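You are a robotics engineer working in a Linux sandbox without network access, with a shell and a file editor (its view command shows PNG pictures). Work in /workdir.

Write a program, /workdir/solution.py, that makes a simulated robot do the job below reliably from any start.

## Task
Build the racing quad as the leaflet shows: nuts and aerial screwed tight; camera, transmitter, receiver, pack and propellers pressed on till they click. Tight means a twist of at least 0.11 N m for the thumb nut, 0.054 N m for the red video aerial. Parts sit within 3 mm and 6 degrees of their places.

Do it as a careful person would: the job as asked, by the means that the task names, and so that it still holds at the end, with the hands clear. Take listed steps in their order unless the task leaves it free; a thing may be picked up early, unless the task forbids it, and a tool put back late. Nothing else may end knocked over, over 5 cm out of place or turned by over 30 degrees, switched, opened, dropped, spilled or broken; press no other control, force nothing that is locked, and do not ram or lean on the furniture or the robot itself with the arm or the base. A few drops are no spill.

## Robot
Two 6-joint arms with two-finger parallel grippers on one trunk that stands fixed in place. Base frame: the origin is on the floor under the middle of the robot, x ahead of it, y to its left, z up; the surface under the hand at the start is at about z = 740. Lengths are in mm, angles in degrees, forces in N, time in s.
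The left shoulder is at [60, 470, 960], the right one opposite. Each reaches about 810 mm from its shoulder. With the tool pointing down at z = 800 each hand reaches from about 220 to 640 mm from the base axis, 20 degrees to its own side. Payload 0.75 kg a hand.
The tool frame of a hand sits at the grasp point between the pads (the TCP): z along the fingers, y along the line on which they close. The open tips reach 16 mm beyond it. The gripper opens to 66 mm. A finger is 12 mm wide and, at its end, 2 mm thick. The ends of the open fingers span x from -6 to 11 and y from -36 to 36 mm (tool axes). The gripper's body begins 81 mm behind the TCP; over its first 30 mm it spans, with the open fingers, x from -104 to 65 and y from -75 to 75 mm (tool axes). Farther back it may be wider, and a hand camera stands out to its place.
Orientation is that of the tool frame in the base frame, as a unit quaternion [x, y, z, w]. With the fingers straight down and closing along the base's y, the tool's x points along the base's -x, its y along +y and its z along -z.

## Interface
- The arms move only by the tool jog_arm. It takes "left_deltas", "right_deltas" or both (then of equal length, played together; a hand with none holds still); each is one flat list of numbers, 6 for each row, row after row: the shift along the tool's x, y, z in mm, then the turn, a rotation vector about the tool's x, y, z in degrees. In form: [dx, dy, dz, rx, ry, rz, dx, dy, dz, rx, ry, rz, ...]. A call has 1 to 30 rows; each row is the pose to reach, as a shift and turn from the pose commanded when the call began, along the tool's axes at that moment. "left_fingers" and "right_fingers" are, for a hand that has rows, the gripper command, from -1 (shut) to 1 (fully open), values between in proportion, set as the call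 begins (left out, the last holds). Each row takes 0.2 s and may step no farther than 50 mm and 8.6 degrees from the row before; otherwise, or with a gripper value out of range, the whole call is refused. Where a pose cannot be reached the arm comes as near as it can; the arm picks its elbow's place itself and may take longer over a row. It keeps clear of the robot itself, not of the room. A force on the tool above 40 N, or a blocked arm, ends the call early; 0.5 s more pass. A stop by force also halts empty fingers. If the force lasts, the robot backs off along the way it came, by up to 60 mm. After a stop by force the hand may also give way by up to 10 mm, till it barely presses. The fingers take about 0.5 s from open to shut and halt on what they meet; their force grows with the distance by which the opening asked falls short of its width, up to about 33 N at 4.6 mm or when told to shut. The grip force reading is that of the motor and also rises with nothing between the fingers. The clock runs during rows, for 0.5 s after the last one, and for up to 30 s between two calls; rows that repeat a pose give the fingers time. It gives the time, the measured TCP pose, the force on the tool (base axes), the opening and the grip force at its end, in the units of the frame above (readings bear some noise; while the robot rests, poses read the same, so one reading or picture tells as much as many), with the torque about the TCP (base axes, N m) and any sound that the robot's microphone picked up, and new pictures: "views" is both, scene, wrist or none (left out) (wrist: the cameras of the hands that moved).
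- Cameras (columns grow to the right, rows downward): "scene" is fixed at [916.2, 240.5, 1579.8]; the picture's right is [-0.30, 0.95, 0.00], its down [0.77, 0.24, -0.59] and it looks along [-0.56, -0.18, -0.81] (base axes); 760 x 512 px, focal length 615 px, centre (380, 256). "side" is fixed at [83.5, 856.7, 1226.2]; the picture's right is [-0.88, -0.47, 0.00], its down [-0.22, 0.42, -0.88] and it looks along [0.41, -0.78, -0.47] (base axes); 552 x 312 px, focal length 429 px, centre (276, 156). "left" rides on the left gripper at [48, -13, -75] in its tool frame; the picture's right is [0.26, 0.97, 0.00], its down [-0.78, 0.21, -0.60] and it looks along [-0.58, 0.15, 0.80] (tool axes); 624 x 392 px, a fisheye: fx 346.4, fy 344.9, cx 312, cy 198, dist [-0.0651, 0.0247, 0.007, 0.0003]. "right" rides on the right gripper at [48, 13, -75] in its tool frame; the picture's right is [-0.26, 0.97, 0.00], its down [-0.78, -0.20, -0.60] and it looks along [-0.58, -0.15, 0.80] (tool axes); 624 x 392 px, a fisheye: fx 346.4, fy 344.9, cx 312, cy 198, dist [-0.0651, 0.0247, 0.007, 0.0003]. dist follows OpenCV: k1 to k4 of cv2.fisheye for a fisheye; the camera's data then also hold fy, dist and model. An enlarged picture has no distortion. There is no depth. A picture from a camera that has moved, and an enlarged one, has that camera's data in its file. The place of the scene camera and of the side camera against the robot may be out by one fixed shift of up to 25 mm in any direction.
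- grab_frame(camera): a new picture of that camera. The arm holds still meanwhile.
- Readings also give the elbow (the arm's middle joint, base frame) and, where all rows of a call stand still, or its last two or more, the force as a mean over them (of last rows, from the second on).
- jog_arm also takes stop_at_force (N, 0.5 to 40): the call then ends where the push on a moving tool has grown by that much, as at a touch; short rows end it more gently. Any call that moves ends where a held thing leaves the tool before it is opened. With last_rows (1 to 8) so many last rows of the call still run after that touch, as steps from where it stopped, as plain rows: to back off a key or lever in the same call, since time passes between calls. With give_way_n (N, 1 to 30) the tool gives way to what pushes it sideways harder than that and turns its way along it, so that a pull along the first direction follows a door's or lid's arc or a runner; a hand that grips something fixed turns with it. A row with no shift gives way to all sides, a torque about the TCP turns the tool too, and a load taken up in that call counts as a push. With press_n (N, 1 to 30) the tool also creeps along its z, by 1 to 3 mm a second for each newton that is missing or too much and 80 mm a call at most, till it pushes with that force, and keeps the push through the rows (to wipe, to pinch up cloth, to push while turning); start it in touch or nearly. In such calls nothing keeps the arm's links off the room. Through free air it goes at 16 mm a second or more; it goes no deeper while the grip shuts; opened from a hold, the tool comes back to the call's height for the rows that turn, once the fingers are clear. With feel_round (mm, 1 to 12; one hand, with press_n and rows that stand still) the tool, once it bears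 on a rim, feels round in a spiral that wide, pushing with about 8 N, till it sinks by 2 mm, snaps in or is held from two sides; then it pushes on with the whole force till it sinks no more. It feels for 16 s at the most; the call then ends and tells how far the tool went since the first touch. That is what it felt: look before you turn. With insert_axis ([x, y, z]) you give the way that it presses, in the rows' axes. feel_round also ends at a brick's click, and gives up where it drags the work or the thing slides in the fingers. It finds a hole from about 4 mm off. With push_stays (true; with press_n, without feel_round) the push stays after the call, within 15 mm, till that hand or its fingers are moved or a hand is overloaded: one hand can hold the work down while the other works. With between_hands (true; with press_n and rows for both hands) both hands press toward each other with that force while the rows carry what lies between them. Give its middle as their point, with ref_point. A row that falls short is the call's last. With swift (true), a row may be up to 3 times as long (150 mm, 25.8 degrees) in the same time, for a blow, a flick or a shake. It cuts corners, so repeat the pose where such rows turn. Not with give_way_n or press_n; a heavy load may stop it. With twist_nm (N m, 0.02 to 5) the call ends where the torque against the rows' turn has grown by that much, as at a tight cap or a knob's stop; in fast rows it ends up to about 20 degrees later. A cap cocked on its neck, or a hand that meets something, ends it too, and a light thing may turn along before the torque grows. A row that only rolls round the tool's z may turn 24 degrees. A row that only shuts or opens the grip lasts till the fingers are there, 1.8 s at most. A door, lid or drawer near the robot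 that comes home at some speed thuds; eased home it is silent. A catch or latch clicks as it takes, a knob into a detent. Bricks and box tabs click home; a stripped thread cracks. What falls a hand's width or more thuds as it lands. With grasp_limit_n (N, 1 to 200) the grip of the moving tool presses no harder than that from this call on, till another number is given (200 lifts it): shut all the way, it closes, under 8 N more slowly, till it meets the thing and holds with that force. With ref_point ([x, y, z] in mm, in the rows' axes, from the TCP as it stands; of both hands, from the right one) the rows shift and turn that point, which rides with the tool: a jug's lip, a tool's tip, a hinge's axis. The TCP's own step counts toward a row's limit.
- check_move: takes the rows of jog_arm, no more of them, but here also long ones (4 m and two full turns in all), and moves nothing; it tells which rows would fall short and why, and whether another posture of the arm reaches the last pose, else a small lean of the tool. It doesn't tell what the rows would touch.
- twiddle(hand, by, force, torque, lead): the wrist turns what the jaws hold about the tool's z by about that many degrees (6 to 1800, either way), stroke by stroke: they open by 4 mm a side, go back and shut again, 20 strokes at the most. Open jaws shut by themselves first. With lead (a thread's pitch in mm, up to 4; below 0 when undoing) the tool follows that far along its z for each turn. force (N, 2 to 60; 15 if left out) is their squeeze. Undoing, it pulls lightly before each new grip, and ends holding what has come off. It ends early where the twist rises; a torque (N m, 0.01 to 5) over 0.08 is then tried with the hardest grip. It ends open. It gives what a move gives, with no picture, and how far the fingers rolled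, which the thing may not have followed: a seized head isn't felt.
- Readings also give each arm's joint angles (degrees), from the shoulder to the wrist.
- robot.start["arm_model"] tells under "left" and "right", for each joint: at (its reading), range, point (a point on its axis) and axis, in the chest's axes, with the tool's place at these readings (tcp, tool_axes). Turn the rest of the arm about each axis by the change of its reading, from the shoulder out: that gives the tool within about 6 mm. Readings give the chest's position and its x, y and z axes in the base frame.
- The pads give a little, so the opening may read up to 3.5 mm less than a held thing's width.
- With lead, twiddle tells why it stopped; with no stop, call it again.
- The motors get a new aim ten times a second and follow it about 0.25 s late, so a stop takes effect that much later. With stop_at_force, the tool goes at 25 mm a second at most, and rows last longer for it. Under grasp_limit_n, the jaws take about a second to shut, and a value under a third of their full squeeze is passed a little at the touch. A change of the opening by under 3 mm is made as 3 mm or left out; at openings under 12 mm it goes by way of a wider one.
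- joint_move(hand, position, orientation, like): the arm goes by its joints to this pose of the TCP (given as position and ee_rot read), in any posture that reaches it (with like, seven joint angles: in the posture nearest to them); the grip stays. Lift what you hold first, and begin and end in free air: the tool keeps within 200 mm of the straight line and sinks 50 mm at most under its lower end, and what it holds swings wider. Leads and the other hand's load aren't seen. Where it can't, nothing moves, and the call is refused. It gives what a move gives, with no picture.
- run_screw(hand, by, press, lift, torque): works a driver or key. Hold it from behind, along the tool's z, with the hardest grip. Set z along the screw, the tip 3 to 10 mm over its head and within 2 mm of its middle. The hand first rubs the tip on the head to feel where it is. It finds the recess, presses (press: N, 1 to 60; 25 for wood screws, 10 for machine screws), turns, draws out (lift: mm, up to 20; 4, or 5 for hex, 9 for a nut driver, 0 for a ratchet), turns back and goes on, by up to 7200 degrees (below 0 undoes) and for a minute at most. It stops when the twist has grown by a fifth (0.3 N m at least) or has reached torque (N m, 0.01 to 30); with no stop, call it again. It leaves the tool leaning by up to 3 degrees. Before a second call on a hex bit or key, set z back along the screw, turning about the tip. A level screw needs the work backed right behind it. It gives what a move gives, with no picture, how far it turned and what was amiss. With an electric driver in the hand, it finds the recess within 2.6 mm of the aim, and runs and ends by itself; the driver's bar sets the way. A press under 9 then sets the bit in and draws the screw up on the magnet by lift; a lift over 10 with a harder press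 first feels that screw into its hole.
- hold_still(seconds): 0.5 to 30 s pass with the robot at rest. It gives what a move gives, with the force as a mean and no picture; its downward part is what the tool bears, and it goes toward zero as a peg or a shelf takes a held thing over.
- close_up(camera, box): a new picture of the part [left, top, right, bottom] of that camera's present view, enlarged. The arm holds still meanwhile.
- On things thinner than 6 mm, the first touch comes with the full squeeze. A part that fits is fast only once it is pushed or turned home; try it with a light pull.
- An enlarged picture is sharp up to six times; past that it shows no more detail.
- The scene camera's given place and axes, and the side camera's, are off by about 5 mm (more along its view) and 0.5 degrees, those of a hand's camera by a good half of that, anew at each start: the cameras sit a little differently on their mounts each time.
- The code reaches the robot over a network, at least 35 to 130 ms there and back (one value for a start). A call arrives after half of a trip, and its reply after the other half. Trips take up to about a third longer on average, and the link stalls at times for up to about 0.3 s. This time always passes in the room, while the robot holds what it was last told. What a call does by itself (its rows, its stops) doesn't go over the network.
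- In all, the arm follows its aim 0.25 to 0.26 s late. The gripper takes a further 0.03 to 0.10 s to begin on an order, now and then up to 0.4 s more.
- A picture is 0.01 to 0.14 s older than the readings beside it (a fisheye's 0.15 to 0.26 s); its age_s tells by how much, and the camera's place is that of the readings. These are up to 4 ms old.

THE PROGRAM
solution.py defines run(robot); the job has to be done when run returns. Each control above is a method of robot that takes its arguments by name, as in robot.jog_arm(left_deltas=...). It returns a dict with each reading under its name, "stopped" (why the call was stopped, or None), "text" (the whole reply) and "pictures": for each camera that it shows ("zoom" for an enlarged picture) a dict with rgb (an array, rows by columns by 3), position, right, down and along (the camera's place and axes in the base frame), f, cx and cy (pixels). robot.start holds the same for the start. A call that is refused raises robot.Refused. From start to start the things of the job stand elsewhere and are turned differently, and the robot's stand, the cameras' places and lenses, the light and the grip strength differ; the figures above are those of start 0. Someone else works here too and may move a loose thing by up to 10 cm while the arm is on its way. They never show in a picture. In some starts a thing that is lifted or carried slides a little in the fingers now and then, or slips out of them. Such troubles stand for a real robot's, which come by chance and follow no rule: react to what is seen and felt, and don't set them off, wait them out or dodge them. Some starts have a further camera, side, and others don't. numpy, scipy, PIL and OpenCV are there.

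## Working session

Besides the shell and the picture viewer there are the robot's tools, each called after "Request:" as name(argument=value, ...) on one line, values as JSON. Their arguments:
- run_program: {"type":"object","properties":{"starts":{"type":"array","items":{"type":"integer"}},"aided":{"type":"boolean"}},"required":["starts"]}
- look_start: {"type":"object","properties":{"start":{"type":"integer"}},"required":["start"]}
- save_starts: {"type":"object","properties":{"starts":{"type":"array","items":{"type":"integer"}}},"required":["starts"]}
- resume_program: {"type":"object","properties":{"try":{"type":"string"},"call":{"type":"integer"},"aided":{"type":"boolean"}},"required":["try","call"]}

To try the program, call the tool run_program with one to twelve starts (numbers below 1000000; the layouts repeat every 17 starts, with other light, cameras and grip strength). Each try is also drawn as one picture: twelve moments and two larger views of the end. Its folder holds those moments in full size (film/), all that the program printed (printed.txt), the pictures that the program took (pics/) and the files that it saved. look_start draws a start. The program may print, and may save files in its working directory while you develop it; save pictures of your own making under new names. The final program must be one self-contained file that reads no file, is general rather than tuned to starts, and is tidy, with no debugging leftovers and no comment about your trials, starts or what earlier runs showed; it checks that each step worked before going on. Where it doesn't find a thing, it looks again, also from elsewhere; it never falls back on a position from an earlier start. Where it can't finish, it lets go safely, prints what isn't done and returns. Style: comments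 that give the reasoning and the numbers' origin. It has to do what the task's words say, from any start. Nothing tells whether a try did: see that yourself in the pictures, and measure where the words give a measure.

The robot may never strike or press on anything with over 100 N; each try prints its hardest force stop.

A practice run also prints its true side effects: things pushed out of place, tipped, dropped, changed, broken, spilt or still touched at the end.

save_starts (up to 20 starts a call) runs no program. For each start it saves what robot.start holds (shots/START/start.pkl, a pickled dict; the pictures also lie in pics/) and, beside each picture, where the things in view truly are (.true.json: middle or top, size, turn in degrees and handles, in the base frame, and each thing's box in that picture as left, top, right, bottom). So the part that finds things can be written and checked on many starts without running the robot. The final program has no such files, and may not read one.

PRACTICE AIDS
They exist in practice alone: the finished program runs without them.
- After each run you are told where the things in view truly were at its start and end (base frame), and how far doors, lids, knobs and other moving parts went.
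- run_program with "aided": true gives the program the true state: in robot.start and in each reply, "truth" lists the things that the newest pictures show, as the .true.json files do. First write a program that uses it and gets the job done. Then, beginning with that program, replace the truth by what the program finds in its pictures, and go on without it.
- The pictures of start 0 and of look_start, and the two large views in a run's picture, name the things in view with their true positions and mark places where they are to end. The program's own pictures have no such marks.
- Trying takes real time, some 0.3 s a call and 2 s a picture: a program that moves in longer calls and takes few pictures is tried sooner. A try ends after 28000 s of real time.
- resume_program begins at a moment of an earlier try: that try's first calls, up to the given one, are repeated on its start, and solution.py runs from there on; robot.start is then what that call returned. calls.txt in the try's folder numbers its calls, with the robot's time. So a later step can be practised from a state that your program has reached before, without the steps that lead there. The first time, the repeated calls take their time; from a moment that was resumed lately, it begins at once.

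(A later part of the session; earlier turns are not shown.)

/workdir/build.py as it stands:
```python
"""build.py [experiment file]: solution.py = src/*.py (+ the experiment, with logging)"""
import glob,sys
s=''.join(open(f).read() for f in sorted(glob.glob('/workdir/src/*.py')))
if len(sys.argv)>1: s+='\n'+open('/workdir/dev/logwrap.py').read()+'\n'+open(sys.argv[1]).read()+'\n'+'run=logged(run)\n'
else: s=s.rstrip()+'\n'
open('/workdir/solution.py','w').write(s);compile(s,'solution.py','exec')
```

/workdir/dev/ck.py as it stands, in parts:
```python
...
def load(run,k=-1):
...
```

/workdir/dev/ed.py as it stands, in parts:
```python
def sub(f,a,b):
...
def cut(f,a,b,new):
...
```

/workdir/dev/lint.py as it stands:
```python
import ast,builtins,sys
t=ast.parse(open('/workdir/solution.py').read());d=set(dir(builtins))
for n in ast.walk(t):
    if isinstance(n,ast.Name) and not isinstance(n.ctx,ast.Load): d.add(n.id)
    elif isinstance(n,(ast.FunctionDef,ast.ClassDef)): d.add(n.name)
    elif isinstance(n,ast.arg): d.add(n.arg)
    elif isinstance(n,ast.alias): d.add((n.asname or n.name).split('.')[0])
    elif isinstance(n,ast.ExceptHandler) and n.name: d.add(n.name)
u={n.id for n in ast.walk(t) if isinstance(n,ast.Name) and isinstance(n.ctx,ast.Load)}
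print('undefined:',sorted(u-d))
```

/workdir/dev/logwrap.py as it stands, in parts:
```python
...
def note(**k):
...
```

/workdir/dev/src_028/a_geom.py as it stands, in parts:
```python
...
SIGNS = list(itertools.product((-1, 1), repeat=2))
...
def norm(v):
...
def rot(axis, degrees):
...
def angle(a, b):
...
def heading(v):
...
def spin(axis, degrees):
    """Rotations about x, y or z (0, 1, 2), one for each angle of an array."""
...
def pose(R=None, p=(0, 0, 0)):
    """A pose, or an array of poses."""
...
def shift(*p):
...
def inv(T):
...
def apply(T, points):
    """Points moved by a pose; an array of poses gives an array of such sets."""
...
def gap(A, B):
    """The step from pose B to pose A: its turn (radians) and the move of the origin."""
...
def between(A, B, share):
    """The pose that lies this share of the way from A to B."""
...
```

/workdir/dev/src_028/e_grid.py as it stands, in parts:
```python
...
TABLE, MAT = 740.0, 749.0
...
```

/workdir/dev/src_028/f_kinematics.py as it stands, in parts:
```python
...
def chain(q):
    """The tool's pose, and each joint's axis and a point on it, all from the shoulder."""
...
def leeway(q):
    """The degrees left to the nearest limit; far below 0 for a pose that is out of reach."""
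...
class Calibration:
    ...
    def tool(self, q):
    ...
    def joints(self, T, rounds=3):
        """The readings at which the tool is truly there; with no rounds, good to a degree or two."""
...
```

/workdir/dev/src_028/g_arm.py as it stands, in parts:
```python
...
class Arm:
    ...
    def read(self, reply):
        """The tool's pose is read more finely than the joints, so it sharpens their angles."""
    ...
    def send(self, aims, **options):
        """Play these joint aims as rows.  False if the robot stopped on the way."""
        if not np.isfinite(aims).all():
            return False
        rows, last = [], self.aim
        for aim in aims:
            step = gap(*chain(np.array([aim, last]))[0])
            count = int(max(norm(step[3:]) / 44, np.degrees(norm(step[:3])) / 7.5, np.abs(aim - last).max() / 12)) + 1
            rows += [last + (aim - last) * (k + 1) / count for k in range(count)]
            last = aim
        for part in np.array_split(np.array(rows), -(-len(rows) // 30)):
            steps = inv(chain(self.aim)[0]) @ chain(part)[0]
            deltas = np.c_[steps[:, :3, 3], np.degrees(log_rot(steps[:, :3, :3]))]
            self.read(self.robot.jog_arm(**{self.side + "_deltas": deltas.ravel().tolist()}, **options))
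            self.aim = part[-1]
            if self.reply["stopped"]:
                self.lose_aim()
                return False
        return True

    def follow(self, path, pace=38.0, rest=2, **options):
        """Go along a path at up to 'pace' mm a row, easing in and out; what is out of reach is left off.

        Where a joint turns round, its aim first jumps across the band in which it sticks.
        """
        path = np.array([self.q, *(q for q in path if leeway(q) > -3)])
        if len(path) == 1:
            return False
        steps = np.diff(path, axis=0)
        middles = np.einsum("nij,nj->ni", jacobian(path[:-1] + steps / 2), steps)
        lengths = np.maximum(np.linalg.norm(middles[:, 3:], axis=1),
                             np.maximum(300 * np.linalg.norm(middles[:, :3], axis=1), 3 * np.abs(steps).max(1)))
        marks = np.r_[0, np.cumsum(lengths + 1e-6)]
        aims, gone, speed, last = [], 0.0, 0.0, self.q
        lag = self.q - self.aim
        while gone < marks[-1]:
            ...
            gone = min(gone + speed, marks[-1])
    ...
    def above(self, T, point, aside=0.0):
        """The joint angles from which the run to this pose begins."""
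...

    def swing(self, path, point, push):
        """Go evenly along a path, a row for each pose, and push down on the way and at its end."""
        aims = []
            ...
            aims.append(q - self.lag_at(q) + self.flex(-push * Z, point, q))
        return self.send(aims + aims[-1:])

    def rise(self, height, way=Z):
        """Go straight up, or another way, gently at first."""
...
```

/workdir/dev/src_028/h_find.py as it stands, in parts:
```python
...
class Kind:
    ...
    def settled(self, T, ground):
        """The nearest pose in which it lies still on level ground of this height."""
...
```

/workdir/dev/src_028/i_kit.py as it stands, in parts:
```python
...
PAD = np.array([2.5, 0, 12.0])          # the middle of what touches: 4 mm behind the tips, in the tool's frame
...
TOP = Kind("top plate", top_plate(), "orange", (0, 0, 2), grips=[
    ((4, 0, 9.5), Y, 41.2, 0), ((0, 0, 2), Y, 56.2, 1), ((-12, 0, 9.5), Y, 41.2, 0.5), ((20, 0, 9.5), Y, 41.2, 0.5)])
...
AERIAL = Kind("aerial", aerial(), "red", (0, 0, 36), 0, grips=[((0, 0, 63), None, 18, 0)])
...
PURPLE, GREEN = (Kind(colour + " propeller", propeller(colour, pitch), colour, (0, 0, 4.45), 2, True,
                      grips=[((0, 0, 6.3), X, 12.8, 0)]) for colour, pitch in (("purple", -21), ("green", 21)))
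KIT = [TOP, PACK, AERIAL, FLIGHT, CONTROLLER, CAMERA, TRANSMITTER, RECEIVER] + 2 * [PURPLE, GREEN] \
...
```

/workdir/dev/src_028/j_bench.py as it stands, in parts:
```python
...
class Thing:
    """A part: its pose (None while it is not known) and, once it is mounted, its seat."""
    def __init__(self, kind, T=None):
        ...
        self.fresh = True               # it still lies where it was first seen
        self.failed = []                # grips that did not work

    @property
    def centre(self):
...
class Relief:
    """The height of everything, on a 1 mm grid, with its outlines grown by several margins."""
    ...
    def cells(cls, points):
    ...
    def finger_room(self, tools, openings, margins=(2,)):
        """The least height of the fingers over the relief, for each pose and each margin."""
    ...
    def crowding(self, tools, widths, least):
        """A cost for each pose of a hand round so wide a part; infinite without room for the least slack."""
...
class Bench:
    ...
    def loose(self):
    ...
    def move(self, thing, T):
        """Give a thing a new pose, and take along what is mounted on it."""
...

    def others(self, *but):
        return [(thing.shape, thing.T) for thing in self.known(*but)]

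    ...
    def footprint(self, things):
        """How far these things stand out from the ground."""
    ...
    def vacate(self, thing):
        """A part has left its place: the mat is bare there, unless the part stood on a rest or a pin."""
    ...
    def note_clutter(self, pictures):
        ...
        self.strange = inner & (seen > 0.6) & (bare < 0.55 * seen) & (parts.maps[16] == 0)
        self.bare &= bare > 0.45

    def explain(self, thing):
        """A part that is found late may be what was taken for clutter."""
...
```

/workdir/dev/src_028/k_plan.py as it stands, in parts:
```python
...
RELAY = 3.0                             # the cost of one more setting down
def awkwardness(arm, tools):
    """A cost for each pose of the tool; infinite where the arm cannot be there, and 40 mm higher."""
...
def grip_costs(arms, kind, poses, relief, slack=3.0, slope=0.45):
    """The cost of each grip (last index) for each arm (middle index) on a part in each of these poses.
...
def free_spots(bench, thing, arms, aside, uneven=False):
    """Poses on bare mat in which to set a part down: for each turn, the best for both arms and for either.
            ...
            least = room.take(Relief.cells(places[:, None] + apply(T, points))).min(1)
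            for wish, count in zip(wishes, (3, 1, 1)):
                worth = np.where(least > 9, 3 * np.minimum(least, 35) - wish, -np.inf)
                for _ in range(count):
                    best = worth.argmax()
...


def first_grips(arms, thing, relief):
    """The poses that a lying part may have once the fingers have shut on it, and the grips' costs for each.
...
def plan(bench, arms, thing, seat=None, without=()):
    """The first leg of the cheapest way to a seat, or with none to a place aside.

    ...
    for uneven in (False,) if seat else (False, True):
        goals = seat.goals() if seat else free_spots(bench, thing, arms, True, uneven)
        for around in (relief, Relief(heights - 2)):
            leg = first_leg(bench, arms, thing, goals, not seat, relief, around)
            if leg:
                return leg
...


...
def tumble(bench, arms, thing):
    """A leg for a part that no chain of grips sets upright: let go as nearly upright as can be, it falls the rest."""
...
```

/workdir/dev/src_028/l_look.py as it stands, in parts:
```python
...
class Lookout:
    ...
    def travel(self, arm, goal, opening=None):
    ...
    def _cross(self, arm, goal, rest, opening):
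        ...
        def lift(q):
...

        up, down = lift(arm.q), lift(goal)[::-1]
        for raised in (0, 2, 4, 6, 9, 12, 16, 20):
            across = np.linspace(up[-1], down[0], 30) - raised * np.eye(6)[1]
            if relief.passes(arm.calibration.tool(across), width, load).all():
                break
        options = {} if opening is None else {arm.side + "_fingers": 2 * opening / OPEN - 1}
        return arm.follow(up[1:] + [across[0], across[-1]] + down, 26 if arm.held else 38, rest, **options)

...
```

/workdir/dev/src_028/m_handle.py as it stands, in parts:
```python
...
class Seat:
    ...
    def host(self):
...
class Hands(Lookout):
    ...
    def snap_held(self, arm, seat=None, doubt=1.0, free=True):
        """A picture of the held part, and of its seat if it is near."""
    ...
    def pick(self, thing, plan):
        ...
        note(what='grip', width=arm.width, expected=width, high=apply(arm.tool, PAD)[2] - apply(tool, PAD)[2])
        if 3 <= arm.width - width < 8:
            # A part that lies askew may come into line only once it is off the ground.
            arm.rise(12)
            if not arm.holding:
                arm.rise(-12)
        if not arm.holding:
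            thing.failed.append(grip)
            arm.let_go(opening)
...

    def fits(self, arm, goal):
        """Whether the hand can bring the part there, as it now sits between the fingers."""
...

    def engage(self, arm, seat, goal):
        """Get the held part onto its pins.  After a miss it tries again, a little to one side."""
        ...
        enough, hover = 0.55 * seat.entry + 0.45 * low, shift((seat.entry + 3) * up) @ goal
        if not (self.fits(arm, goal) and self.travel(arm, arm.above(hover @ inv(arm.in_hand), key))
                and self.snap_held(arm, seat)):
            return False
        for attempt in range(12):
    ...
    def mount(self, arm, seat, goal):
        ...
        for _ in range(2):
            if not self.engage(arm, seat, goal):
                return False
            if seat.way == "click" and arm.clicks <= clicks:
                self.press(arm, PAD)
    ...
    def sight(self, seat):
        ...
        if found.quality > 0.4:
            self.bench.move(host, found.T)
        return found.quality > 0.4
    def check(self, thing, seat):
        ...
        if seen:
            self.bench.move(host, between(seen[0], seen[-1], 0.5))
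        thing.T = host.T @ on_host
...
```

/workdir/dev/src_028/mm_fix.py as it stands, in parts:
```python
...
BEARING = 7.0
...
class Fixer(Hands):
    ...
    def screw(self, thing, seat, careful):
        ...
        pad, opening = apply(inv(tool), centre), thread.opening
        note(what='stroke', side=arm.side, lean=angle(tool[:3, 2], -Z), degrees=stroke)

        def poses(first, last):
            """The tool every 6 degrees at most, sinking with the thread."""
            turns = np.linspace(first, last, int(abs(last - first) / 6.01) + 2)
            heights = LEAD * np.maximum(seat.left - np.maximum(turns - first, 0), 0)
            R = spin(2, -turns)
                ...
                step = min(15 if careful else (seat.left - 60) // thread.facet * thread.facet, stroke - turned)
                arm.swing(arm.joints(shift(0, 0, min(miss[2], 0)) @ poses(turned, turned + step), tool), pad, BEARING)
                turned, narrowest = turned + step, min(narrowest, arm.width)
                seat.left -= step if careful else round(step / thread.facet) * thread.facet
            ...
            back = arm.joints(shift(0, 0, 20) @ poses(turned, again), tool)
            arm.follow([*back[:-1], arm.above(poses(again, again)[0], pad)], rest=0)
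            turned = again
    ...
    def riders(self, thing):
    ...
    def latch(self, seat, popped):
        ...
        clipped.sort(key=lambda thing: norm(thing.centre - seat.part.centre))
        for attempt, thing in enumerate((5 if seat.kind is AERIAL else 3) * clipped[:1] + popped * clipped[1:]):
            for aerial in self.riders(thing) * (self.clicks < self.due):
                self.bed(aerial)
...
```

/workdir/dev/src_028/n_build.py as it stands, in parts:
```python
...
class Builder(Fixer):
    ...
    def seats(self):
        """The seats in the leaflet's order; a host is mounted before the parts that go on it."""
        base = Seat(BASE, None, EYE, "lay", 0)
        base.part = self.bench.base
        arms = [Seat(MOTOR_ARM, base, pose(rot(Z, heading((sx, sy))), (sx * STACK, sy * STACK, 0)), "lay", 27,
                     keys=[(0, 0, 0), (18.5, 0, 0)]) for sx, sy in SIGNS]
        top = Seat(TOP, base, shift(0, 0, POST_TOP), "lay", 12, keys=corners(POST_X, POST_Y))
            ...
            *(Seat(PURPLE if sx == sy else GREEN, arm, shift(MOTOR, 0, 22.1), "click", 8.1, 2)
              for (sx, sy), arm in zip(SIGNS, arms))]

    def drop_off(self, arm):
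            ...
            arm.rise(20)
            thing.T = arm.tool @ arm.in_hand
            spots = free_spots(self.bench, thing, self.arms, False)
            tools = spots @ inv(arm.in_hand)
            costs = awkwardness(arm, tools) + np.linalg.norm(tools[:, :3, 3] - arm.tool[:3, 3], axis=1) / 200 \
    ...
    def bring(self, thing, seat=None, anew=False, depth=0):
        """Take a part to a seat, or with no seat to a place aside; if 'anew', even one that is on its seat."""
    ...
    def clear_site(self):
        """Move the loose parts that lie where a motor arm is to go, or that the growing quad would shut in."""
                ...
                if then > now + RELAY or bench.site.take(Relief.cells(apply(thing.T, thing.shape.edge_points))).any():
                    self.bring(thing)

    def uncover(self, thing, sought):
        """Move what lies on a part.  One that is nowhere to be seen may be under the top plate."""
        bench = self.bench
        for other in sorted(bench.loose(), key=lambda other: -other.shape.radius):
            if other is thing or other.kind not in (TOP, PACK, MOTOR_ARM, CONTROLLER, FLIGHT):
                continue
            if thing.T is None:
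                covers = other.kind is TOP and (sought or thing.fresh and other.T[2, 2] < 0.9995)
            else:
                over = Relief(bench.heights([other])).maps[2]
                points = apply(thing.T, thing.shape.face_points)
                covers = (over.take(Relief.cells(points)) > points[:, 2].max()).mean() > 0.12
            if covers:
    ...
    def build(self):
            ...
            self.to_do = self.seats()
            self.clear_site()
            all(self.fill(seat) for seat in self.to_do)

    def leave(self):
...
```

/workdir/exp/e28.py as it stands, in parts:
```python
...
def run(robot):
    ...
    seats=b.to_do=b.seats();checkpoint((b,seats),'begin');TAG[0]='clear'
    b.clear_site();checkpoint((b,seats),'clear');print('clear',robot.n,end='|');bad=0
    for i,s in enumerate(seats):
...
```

```bash
cd /workdir && cat dev/ed.py && cat > /tmp/e.py <<'E'
exec(open('/workdir/dev/ed.py').read())
# --- haste
sub('g','''        rows, last = [], self.aim
        for aim in aims:
            step = gap(*chain(np.array([aim, last]))[0])
            count = int(max(norm(step[3:]) / 44, np.degrees(norm(step[:3])) / 7.5, np.abs(aim - last).max() / 12)) + 1
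''','''        rows, last = [], self.aim
        for aim in aims:
            step = gap(*chain(np.array([aim, last]))[0])
            size = max(norm(step[3:]) / 44, np.degrees(norm(step[:3])) / 7.5, np.abs(aim - last).max() / 12)
            count = int(size / (2.5 if options.get("swift") else 1)) + 1
''')
sub('g','''        lengths = np.maximum(np.linalg.norm(middles[:, 3:], axis=1),
                             np.maximum(300 * np.linalg.norm(middles[:, :3], axis=1), 3 * np.abs(steps).max(1)))
''','''        turns = np.maximum(300 * np.linalg.norm(middles[:, :3], axis=1), 3 * np.abs(steps).max(1))
        lengths = np.maximum(np.linalg.norm(middles[:, 3:], axis=1), turns / (2 if options.get("swift") else 1))
''')
sub('g','''        Where a joint turns round, its aim first jumps across the band in which it sticks.
''','''        Where a joint turns round, its aim first jumps across the band in which it sticks.
        A swift move turns the tool twice as fast.
''')
sub('g','def swing(self, path, point, push):','def swing(self, path, point, push, **options):')
sub('g','return self.send(aims + aims[-1:])','return self.send(aims + aims[-1:], **options)')
sub('mm','''        def poses(first, last):
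            """The tool every 6 degrees at most, sinking with the thread."""
            turns = np.linspace(first, last, int(abs(last - first) / 6.01) + 2)
''','''        def poses(first, last, apart=6):
            """The tool every so many degrees at most, sinking with the thread."""
            turns = np.linspace(first, last, int(abs(last - first) / (apart + 0.01)) + 2)
''')
sub('mm','''                arm.swing(arm.joints(shift(0, 0, min(miss[2], 0)) @ poses(turned, turned + step), tool), pad, BEARING)
''','''                path = shift(0, 0, min(miss[2], 0)) @ poses(turned, turned + step, 15 if rolls else 6)
                arm.swing(arm.joints(path, tool), pad, BEARING, swift=rolls)
''')
sub('mm','''        note(what='stroke',''','''        # Where the last joint alone does the turning, it can go faster without pulling at the quad.
        rolls = not careful and angle(tool[:3, 2], -Z) < 4 and stroke > 180
        note(what='stroke',''')
sub('mm','pad)], rest=0)','pad)], rest=0, swift=True)')
sub('mm','rolls = not careful and angle(tool[:3, 2], -Z) < 4 and stroke > 180','rolls = bool(stroke > 180 and angle(tool[:3, 2], -Z) < 4)')
# --- the top plate moves with the base plate
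sub('j','''    def others(self, *but):''','''    def correct(self, host, T):
        """Take a new measure of a mounted part.  The top plate has no play to speak of, so it tells for the whole quad."""
        root = self.base if host.kind is TOP else host
        self.move(root, T @ inv(host.T) @ root.T)

    def others(self, *but):''')
sub('m','self.bench.move(host, found.T)','self.bench.correct(host, found.T)')
sub('m','self.bench.move(host, between(','self.bench.correct(host, between(')
# --- goal anew
cut('m','    def fits(self, arm, goal):','    def engage(','''    def fitting(self, arm, seat, goal):
        """This goal if the hand can bring the part there as it now sits between the fingers, else the handiest other."""
        relief, goals = self.bench.relief(arm.held), np.r_[goal[None], seat.goals()]
        tools, widths = goals @ inv(arm.in_hand), np.full(len(goals), arm.held_width)
        if leeway(arm.joints(tools[0])) > 1 and relief.finger_room(tools[:1], widths[:1] + 1)[0][0] > -1:
            return goal
        costs = awkwardness(arm, tools) + relief.crowding(tools, widths, 0.5)
        return goals[costs.argmin()] if np.isfinite(costs).any() else None

''')
sub('m','''        if not (self.fits(arm, goal) and self.travel(arm, arm.above(hover @ inv(arm.in_hand), key))
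                and self.snap_held(arm, seat)):
''','''        if not (self.travel(arm, arm.above(hover @ inv(arm.in_hand), key)) and self.snap_held(arm, seat)):
''')
sub('m','''            if not self.engage(arm, seat, goal):
                return False
''','''            goal = self.fitting(arm, seat, goal)
            if goal is None or not self.engage(arm, seat, goal):
                return False
''')
# --- pull test
sub('m','''        if 3 <= arm.width - width < 8:
            # A part that lies askew may come into line only once it is off the ground.
            arm.rise(12)
            if not arm.holding:
                arm.rise(-12)
        if not arm.holding:
''','''        caught = False
        if 0.2 < arm.width - width < 8:
            # Too wide: a finger may have caught one of the mat's pins, and would drag the mat along.  A light pull tells,
            # by 10 N or so instead of 2.  A part that merely lies askew comes into line once it is off the ground.
            fingers, wide = apply(arm.tool, PAD + np.outer((-1, 1), Y) * (arm.width / 2 - 1)), arm.width
            arm.rise(7)
            caught = arm.force[2] < -6.5 and arm.width > wide - 1 or bool(arm.reply["stopped"])
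            note(what='pull', force=arm.force, width=arm.width, caught=caught)
            if caught:
                self.bench.note_pins(fingers)
            if caught or not arm.holding:
                arm.rise(-7)
        if caught or not arm.holding:
''')
sub('j','''    def explain(self, thing):''','''    def note_pins(self, points):
        self.strange.reshape(-1)[Relief.cells(points)] = True

    def explain(self, thing):''')
# --- drop off
cut('n','            thing.T = arm.tool @ arm.in_hand\n            spots','            tools = spots','''            home, thing.T = thing.T, arm.tool @ arm.in_hand
            spots = np.r_[free_spots(self.bench, thing, self.arms, False), home[None]]
            if not thing.kind.turns:
                spots = (spots[:, None] @ pose(spin(2, np.arange(0, 360, 20)))).reshape(-1, 4, 4)
''')
# --- open only when clear
sub('l','''        up, down = lift(arm.q), lift(goal)[::-1]
''','''        up, down = lift(arm.q), lift(goal)[::-1]
        # Fingers that opened right here might knock against something tall.
        sweep = np.linspace(arm.width, width, 4)
        if width > arm.width + 3 and relief.finger_room(np.array([arm.tool] * 4), sweep, (7,))[0].min() < 3:
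            arm.follow(up[1:], 20, 0)
            up = up[-1:]
''')
# --- bare under the parts
sub('j','''        self.bare &= bare > 0.45
''','''        # A part that lies on the mat itself hides bare mat, even if someone else takes it away.
        lying = [thing for thing in self.loose() if thing.kind is not AERIAL
                 and apply(thing.T, thing.shape.vertices)[:, 2].min() < MAT + 2]
        self.bare &= (bare > 0.45) | (self.footprint(lying).maps[16] > 0) & (self.ground == MAT)
''')
# --- tight spots
sub('k','''            for wish, count in zip(wishes, (3, 1, 1)):
                worth = np.where(least > 9, 3 * np.minimum(least, 35) - wish, -np.inf)
''','''            # The strip that both arms reach may be so small that room to spare has to count for little.
            for k, roomy, count in ((0, 3, 3), (0, 0.3, 2 * (not aside)), (1, 3, 1), (2, 3, 1)):
                worth = np.where(least > 9, roomy * np.minimum(least, 35) - wishes[k], -np.inf)
''')
sub('i','grips=[((0, 0, 6.3), X, 12.8, 0)]) for colour, pitch in','grips=[((0, 0, 6.3), X, 12.8, 0), ((0, 0, 4.45), Z, 8.9, 2)])\n                 for colour, pitch in')
# --- latch order
cut('mm','        for attempt, thing in enumerate((5 if','            for aerial in','''        first, levered = clipped[:1], [thing for thing in clipped if self.riders(thing)]
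        order = 5 * first if seat.kind is AERIAL else first + 2 * popped * levered + 2 * first
        for attempt, thing in enumerate(order + popped * clipped[1:]):
''')
E
python3 /tmp/e.py && python3 build.py exp/e28.py && python3 dev/lint.py; cat > /tmp/d43.py <<'E'
exec(open('/workdir/dev/ck.py').read())
for run,k in (('028_start43',554),('028_start49',452)):
 for clear in (0,1):
  b,seats=load(run,k);seat=seats[8];thing=next(t for t in b.bench.things if t.kind is TOP);bench=b.bench
  m=(bench.middle-Relief.LOW).astype(int);bench.bare[m[0]-80:m[0]+10,m[1]+70:m[1]+160]|=bool(clear)
  for _ in range(4):
    t=time.time();l=plan(bench,b.arms,thing,seat);print(clear,l and (l.cost.round(1),l.arm.side,l.goal[:3,3].round(),round(heading(l.goal[:3,0])),l.direct),round(time.time()-t))
    if not l or l.direct: break
    bench.vacate(thing);thing.T=TOP.settled(l.goal,MAT)
E
python3 /tmp/d43.py | sed 's/np.float64//g' | grep -v workdir
```

```text
def sub(f,a,b):
    f='/workdir/src/'+next(n for n in __import__('os').listdir('/workdir/src') if n.startswith(f+'_'))
    s=open(f).read();assert s.count(a)==1,(f,a,s.count(a));open(f,'w').write(s.replace(a,b))
def cut(f,a,b,new):
    "replace from the start of a up to (not including) b"
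    f='/workdir/src/'+next(n for n in __import__('os').listdir('/workdir/src') if n.startswith(f+'_'))
    s=open(f).read();assert s.count(a)==1,(f,a,s.count(a));i=s.index(a);j=s.index(b,i+1) if b else len(s);open(f,'w').write(s[:i]+new+s[j:])
undefined: []
0 None 1
1 ((12.2), 'left', array([474.,  90., 749.]), 20, False) 1
1 ((8.0), 'right', array([540., -60., 787.]), 0, True) 1
0 ((7.6), 'left', array([438., 114., 749.]), 80, False) 1
0 ((3.8), 'right', array([540., -60., 787.]), 0, True) 1
1 ((7.6), 'left', array([438., 114., 749.]), 80, False) 1
1 ((3.8), 'right', array([540., -60., 787.]), 0, True) 1
```

```bash
cd /workdir && grep -n "^SIGNS" src/*.py; cat > /tmp/e.py <<'E'
exec(open('/workdir/dev/ed.py').read())
sub('j','''        self.failed = []                # grips that did not work
''','''        self.failed = []                # grips that did not work
        self.taker = None               # the arm that must be able to reach it where it is put aside
''')
sub('k','''        goals = seat.goals() if seat else free_spots(bench, thing, arms, True, uneven)
''','''        goals = seat.goals() if seat else free_spots(bench, thing, arms, True, uneven)
        if thing.taker and not seat and len(goals):
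            goals = goals[grip_costs([thing.taker], thing.kind, goals, relief).min((1, 2)) < 1.5]
''')
sub('n','''                    self.bring(thing)

''','''                    self.bring(thing)

    def hand_over(self):
        """The top plate is too large to change hands beside the motor arms; if it has to, it does so before them."""
        seat = next(seat for seat in self.to_do if seat.kind is TOP)
        for top in [thing for thing in self.bench.loose() if thing.kind is TOP]:
            relief = self.bench.relief(top)
            last = grip_costs(self.arms, TOP, seat.goals(), relief, 0.5).min((0, 2))
            if (first_grips(self.arms, top, relief)[1].min((0, 2)) + last).min() > 3 * RELAY:
                top.taker = self.arms[last.argmin()]
                self.bring(top)
                top.taker = None

''')
sub('n','''            self.clear_site()
''','''            self.clear_site()
            self.hand_over()
''')
sub('n','''              for (sx, sy), arm in zip(SIGNS, arms))]''','''              for (sx, sy), arm in zip(SIGNS[::-1], arms[::-1]))]''')
sub('n','''        """The seats in the leaflet's order; a host is mounted before the parts that go on it."""
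''','''        """The seats in the leaflet's order; a host is mounted before the parts that go on it.

        The rear propellers come first, since the front ones cover the place where parts change hands.
        """
''')
E
python3 /tmp/e.py; sed -i 's/b.clear_site();checkpoint/b.clear_site();b.hand_over();checkpoint/' exp/e28.py; python3 build.py exp/e28.py && python3 dev/lint.py
cat > /tmp/h.py <<'E'
exec(open('/workdir/dev/ck.py').read())
Thing.taker=None
for s in sys.argv[1:]:
    b,seats=load('028_start'+s,1);seat=seats[8];top=next(t for t in b.bench.things if t.kind is TOP);bench=b.bench
    relief=bench.relief(top);last=grip_costs(b.arms,TOP,seat.goals(),relief,.5).min((0,2));first=first_grips(b.arms,top,relief)[1].min((0,2));print(s,'L',int(s)%17,first,last)
    if (first+last).min()>9:
      top.taker=b.arms[last.argmin()]
      for sd in (None,seat):
        for _ in range(4):
            l=plan(bench,b.arms,top,sd);print('   ',l and (l.cost.round(1),l.arm.side,l.goal[:3,3].round(),round(heading(l.goal[:3,0])),l.direct))
            if not l: break
            bench.vacate(top);top.T=TOP.settled(l.goal,MAT) if not (sd and l.direct) else top.T
            if l.direct: break
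E
python3 /tmp/h.py 34 35 37 38 40 41 42 43 45 48 49 | sed 's/np.float64//g' | grep -v workdir
```

```text
src/a_geom.py:17:SIGNS = list(itertools.product((-1, 1), repeat=2))
undefined: []
34 L 0 [0.07  inf] [0.07  inf]
35 L 1 [0.48 0.51] [ inf 0.09]
37 L 3 [0.07  inf] [2.82 0.09]
38 L 4 [0.07  inf] [0.17 0.21]
40 L 6 [0.07  inf] [ inf 0.07]
    ((3.3), 'left', array([318.,   2., 749.]), 80, False)
    ((0.1), 'right', array([ 522., -286.,  749.]), 100, True)
    ((0.2), 'right', array([ 420., -100.,  787.]), 0, True)
41 L 7 [0.07  inf] [1.04 0.07]
42 L 8 [0.07  inf] [0.08 2.31]
43 L 9 [0.52  inf] [ inf 0.39]
    None
    None
45 L 11 [0.07  inf] [0.26 0.14]
48 L 14 [0.07  inf] [ inf 0.07]
    ((3.3), 'left', array([342.,   2., 749.]), 180, False)
    ((0.2), 'right', array([ 450., -310.,  749.]), 0, True)
    ((0.2), 'right', array([ 420., -100.,  787.]), 0, True)
49 L 15 [0.52  inf] [ inf 0.39]
    ((5.9), 'left', array([462.,  54., 749.]), 60, False)
    ((1.7), 'right', array([ 534., -234.,  749.]), 80, True)
    ((0.8), 'right', array([540., -60., 787.]), 0, True)
```

```bash
cd /workdir && cat > /tmp/r.py <<'E'
"""every kind in every rest: is there a way?"""
exec(open('/workdir/dev/ck.py').read())
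Thing.taker=None
b,seats=load('028_start40',1405);bench=b.bench
for i in map(int,sys.argv[1:]):
    seat=seats[i];th=seat.part;kind=th.kind;T0=th.T
    gone=[s.part for s in seats[i+1:]];saved=[t.T for t in gone]
    for t in gone: t.T=None
    out=[]
    for rest in kind.rests:
        th.T=shift(bench.middle[0]-20,bench.middle[1]+(190 if i<9 else -175),MAT)@pose(rot(Z,35))@rest;th.fresh=False;th.seat=None;th.failed=[];way=''
        for k in range(5):
            l=plan(bench,b.arms,th,seat);tb=False
            if not l: l=tumble(bench,b.arms,th);tb=True
            if not l: way+='X';break
            way+='T' if tb else 'D' if l.direct else 'r'
            if l.direct: break
            th.T=kind.settled(l.goal,MAT)
        out.append(f'{rest[2,:3].round(1).tolist()}{way}'.replace(' ','').replace('.0',''))
    print(kind.name,*out,flush=True);th.T=T0;th.seat=seat
    for t,T in zip(gone,saved): t.T=T
E
(timeout 280 python3 /tmp/r.py 19 15 14 13 12 > /tmp/r1.txt 2>&1 &) ; timeout 280 python3 /tmp/r.py 8 5 4 3 7 6 2>&1 | grep -v workdir; cat /tmp/r1.txt
```

```text
top plate [0,0,1]D
flight controller [0,0,1]D [-0,0,-1]TTTTT
speed controller [0,0,1]D [-0,0,-1]TTTTT
motor arm [0.1,0,1]D [0.1,-0.8,0.6]rD [0.1,0.8,0.6]D [0.1,1,-0.1]rD [0.1,-1,-0.1]rD [0.2,0.5,-0.8]rrD [0.2,-0.5,-0.8]rrD [0.2,0,-1]rrD
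camera [0,0,1]D [0.7,0,0.7]rD [0,-1,0]rD [0,1,0]rrD [-1,0,0]rD [-0,0,-1]rrD
transmitter [0,0,1]rD [-1,0,0]rD [1,0,0]rD [0,-1,0]rrD [0,1,0]rrD [-0.1,-0.8,-0.6]rrD [-0.1,0.8,-0.6]rrD [0.6,0,-0.8]rrD
/workdir/runs/028_start40/ckpt_1405.pkl
purple propeller [0,0,1]D [-1,-0,0]TTTTT
aerial [0,0,1]D [0.4,0.9,0.1]D
pack [0,0,1]D [0,-1,0]TD [0,1,0]TD [-0,0,-1]TD
receiver [0,0,1]D [0,-1,0]rD [-0,0,-1]rrD
thumb nut [0,0,1]D [1,-0.1,0]rD
```

```bash
cd /workdir && wc -l src/*.py && cat build.py && cat exp/e28.py && cat dev/logwrap.py
```

```text
   126 src/a_geom.py
   195 src/b_shape.py
   139 src/c_models.py
   280 src/d_vision.py
   115 src/e_grid.py
   146 src/f_kinematics.py
   283 src/g_arm.py
   326 src/h_find.py
    73 src/i_kit.py
   202 src/j_bench.py
   166 src/k_plan.py
   304 src/l_look.py
   289 src/m_handle.py
   211 src/mm_fix.py
   231 src/n_build.py
  3086 total
"""build.py [experiment file]: solution.py = src/*.py (+ the experiment, with logging)"""
import glob,sys
s=''.join(open(f).read() for f in sorted(glob.glob('/workdir/src/*.py')))
if len(sys.argv)>1: s+='\n'+open('/workdir/dev/logwrap.py').read()+'\n'+open(sys.argv[1]).read()+'\n'+'run=logged(run)\n'
else: s=s.rstrip()+'\n'
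open('/workdir/solution.py','w').write(s);compile(s,'solution.py','exec')
CAP[0]=2350
def run(robot):
    b=Builder(robot);TAG[0]='begin'
    if not b.begin(): return print('no begin')
    seats=b.to_do=b.seats();checkpoint((b,seats),'begin');TAG[0]='clear'
    b.clear_site();b.hand_over();checkpoint((b,seats),'clear');print('clear',robot.n,end='|');bad=0
    for i,s in enumerate(seats):
        if s.host is None: continue
        TAG[0]=s.name
        try: ok=b.fill(s)
        except Exception:
            print(_tb.format_exc());ok=False;b.free_hands()
        print(f'#{i}'+('' if ok else ' FAILED')+('' if s.done else ' UNDONE'),robot.n,end='|');checkpoint((b,seats),s.name)
        bad+=not ok
        if bad>2: break
    b.leave()
import pickle as _pickle, time as _time, traceback as _tb
LOG=[];_R=[None]
def _f(v):
    return np.round(v,2).tolist() if isinstance(v,(np.ndarray,float,np.floating)) else v
def note(**k):
    LOG.append(dict(k='note',call=_R[0].n,tag=TAG[0],**k))
CAP=[1e9]
class _Cap(BaseException): pass
class _Robot:
    def __init__(s,r): s._r=r;s.start=r.start;s.Refused=r.Refused;s.n=0
    def __getattr__(s,name):
        f=getattr(s._r,name)
        def g(**kw):
            if s.n>=CAP[0]: raise _Cap()
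            s.n+=1;r=f(**kw)
            e={k:v for k,v in r.items() if k!='pictures' and 'chest' not in k}
            LOG.append(dict(k='call',n=s.n,name=name,kw=kw,r=e))
            if r.get('stopped'): print(f'[{s.n}] STOPPED',r['stopped'][:90])
            for l in r['text'].split('\n'):
                if not l.startswith(('left','right','chest','time','stops so')) and 'stops so far' not in l and name!='close_up' and not r.get('stopped'): print(f'{s.n}:'+l.replace('heard: ','')[:60],end=' ')
            return r
        return g
_zoom,_send=Arm.zoom,Arm.send
def _z(s,*a,**k):
    p=_zoom(s,*a,**k);p.n=s.robot.n;LOG.append(dict(k='pic',n=p.n,side=s.side,q=s.q,width=s.width,pic=p,tag=TAG[0],mount=s.mount));_old.append(LOG[-1])
    while len(_old)>20: _freeze(_old.pop(0))
    if len(LOG)>400: _flush()
    return p
def _freeze(l):
    p=l.pop('pic');l.update(camera=p.camera,f=p.f,cx=p.middle[0],cy=p.middle[1],grey=p.grey,blockers=[b[1] for b in p.blockers])
    if hasattr(p,'host'): l['host']=(p.host.T,p.host.edges,p.host.quality)
def _s(s,aims,**k):
    q0=s.q;r=_send(s,aims,**k);LOG.append(dict(k='send',n=s.robot.n,side=s.side,q0=q0,q=s.q,aim=np.array(aims[-1]),way=s.way.copy(),tool=s.tool,force=s.force,width=s.width,tag=TAG[0],t=s.reply['time_s'],by=_tb.extract_stack(limit=2)[0].name));return r
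Arm.zoom,Arm.send=_z,_s
TAG=[''];_old=[]
import fcntl as _fc,ctypes as _ct,os as _os,random as _rd
_trim=_ct.CDLL(None).malloc_trim;_trim(0);_fa=find_all
def find_all(*a):
    try: f=open(f'/tmp/lock{_rd.randrange(3)}','a')
    except OSError: return _fa(*a)
    with f:
        _fc.flock(f,_fc.LOCK_EX);r=_fa(*a);_trim(0);return r
_G={k:v for k,v in globals().items() if isinstance(v,Kind)};_G.update({k+'.shape':v.shape for k,v in _G.items()})
class _P(_pickle.Pickler):
    def persistent_id(s,o):
        if o is _R[0]: return 'robot'
        return next((k for k,v in _G.items() if v is o),None) if isinstance(o,(Kind,Shape)) else None
    def reducer_override(s,o):
        if isinstance(o,type) and globals().get(o.__name__) is o and o.__name__ in _MINE: return eval,(f'__import__("builtins")._CLS["{o.__name__}"]',)
        return NotImplemented
class _U(_pickle.Unpickler):
    def persistent_load(s,k): return _R[0] if k=='robot' else _G[k]
_MINE={k:v for k,v in globals().items() if isinstance(v,type) and v.__module__==Arm.__module__}
import builtins as _b,gzip as _gz;_b._CLS=_MINE
def checkpoint(state,name):
    with _gz.open(f'ckpt_{_R[0].n}.pkl','wb',1) as f: _P(f).dump(state)
    _trim(0);B=state[0].bench;note(what='state',name=name,things=[(t.kind.name,t.T,bool(t.seat)) for t in [B.base]+B.things])
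    _flush()
def _flush():
    k=next((i for i,l in enumerate(LOG) if 'pic' in l),len(LOG))
    with open('log.pkl','ab') as f: _pickle.dump(LOG[:k],f)
    del LOG[:k]
def restore(path):
    _R[0].n=int(path.split('_')[-1][:-4]);return _U(_gz.open(path)).load()
np.set_printoptions(precision=2,suppress=True,linewidth=200)
def logged(run):
    def r(robot):
        _R[0]=_Robot(robot)
        try: run(_R[0])
        except _Cap: print('cap')
        except Exception: print(_tb.format_exc())
        finally:
            for l in _old: _freeze(l)
            _flush();print('cpu',round(_time.process_time()),'MB',__import__('resource').getrusage(0).ru_maxrss//1000)
    return r
```

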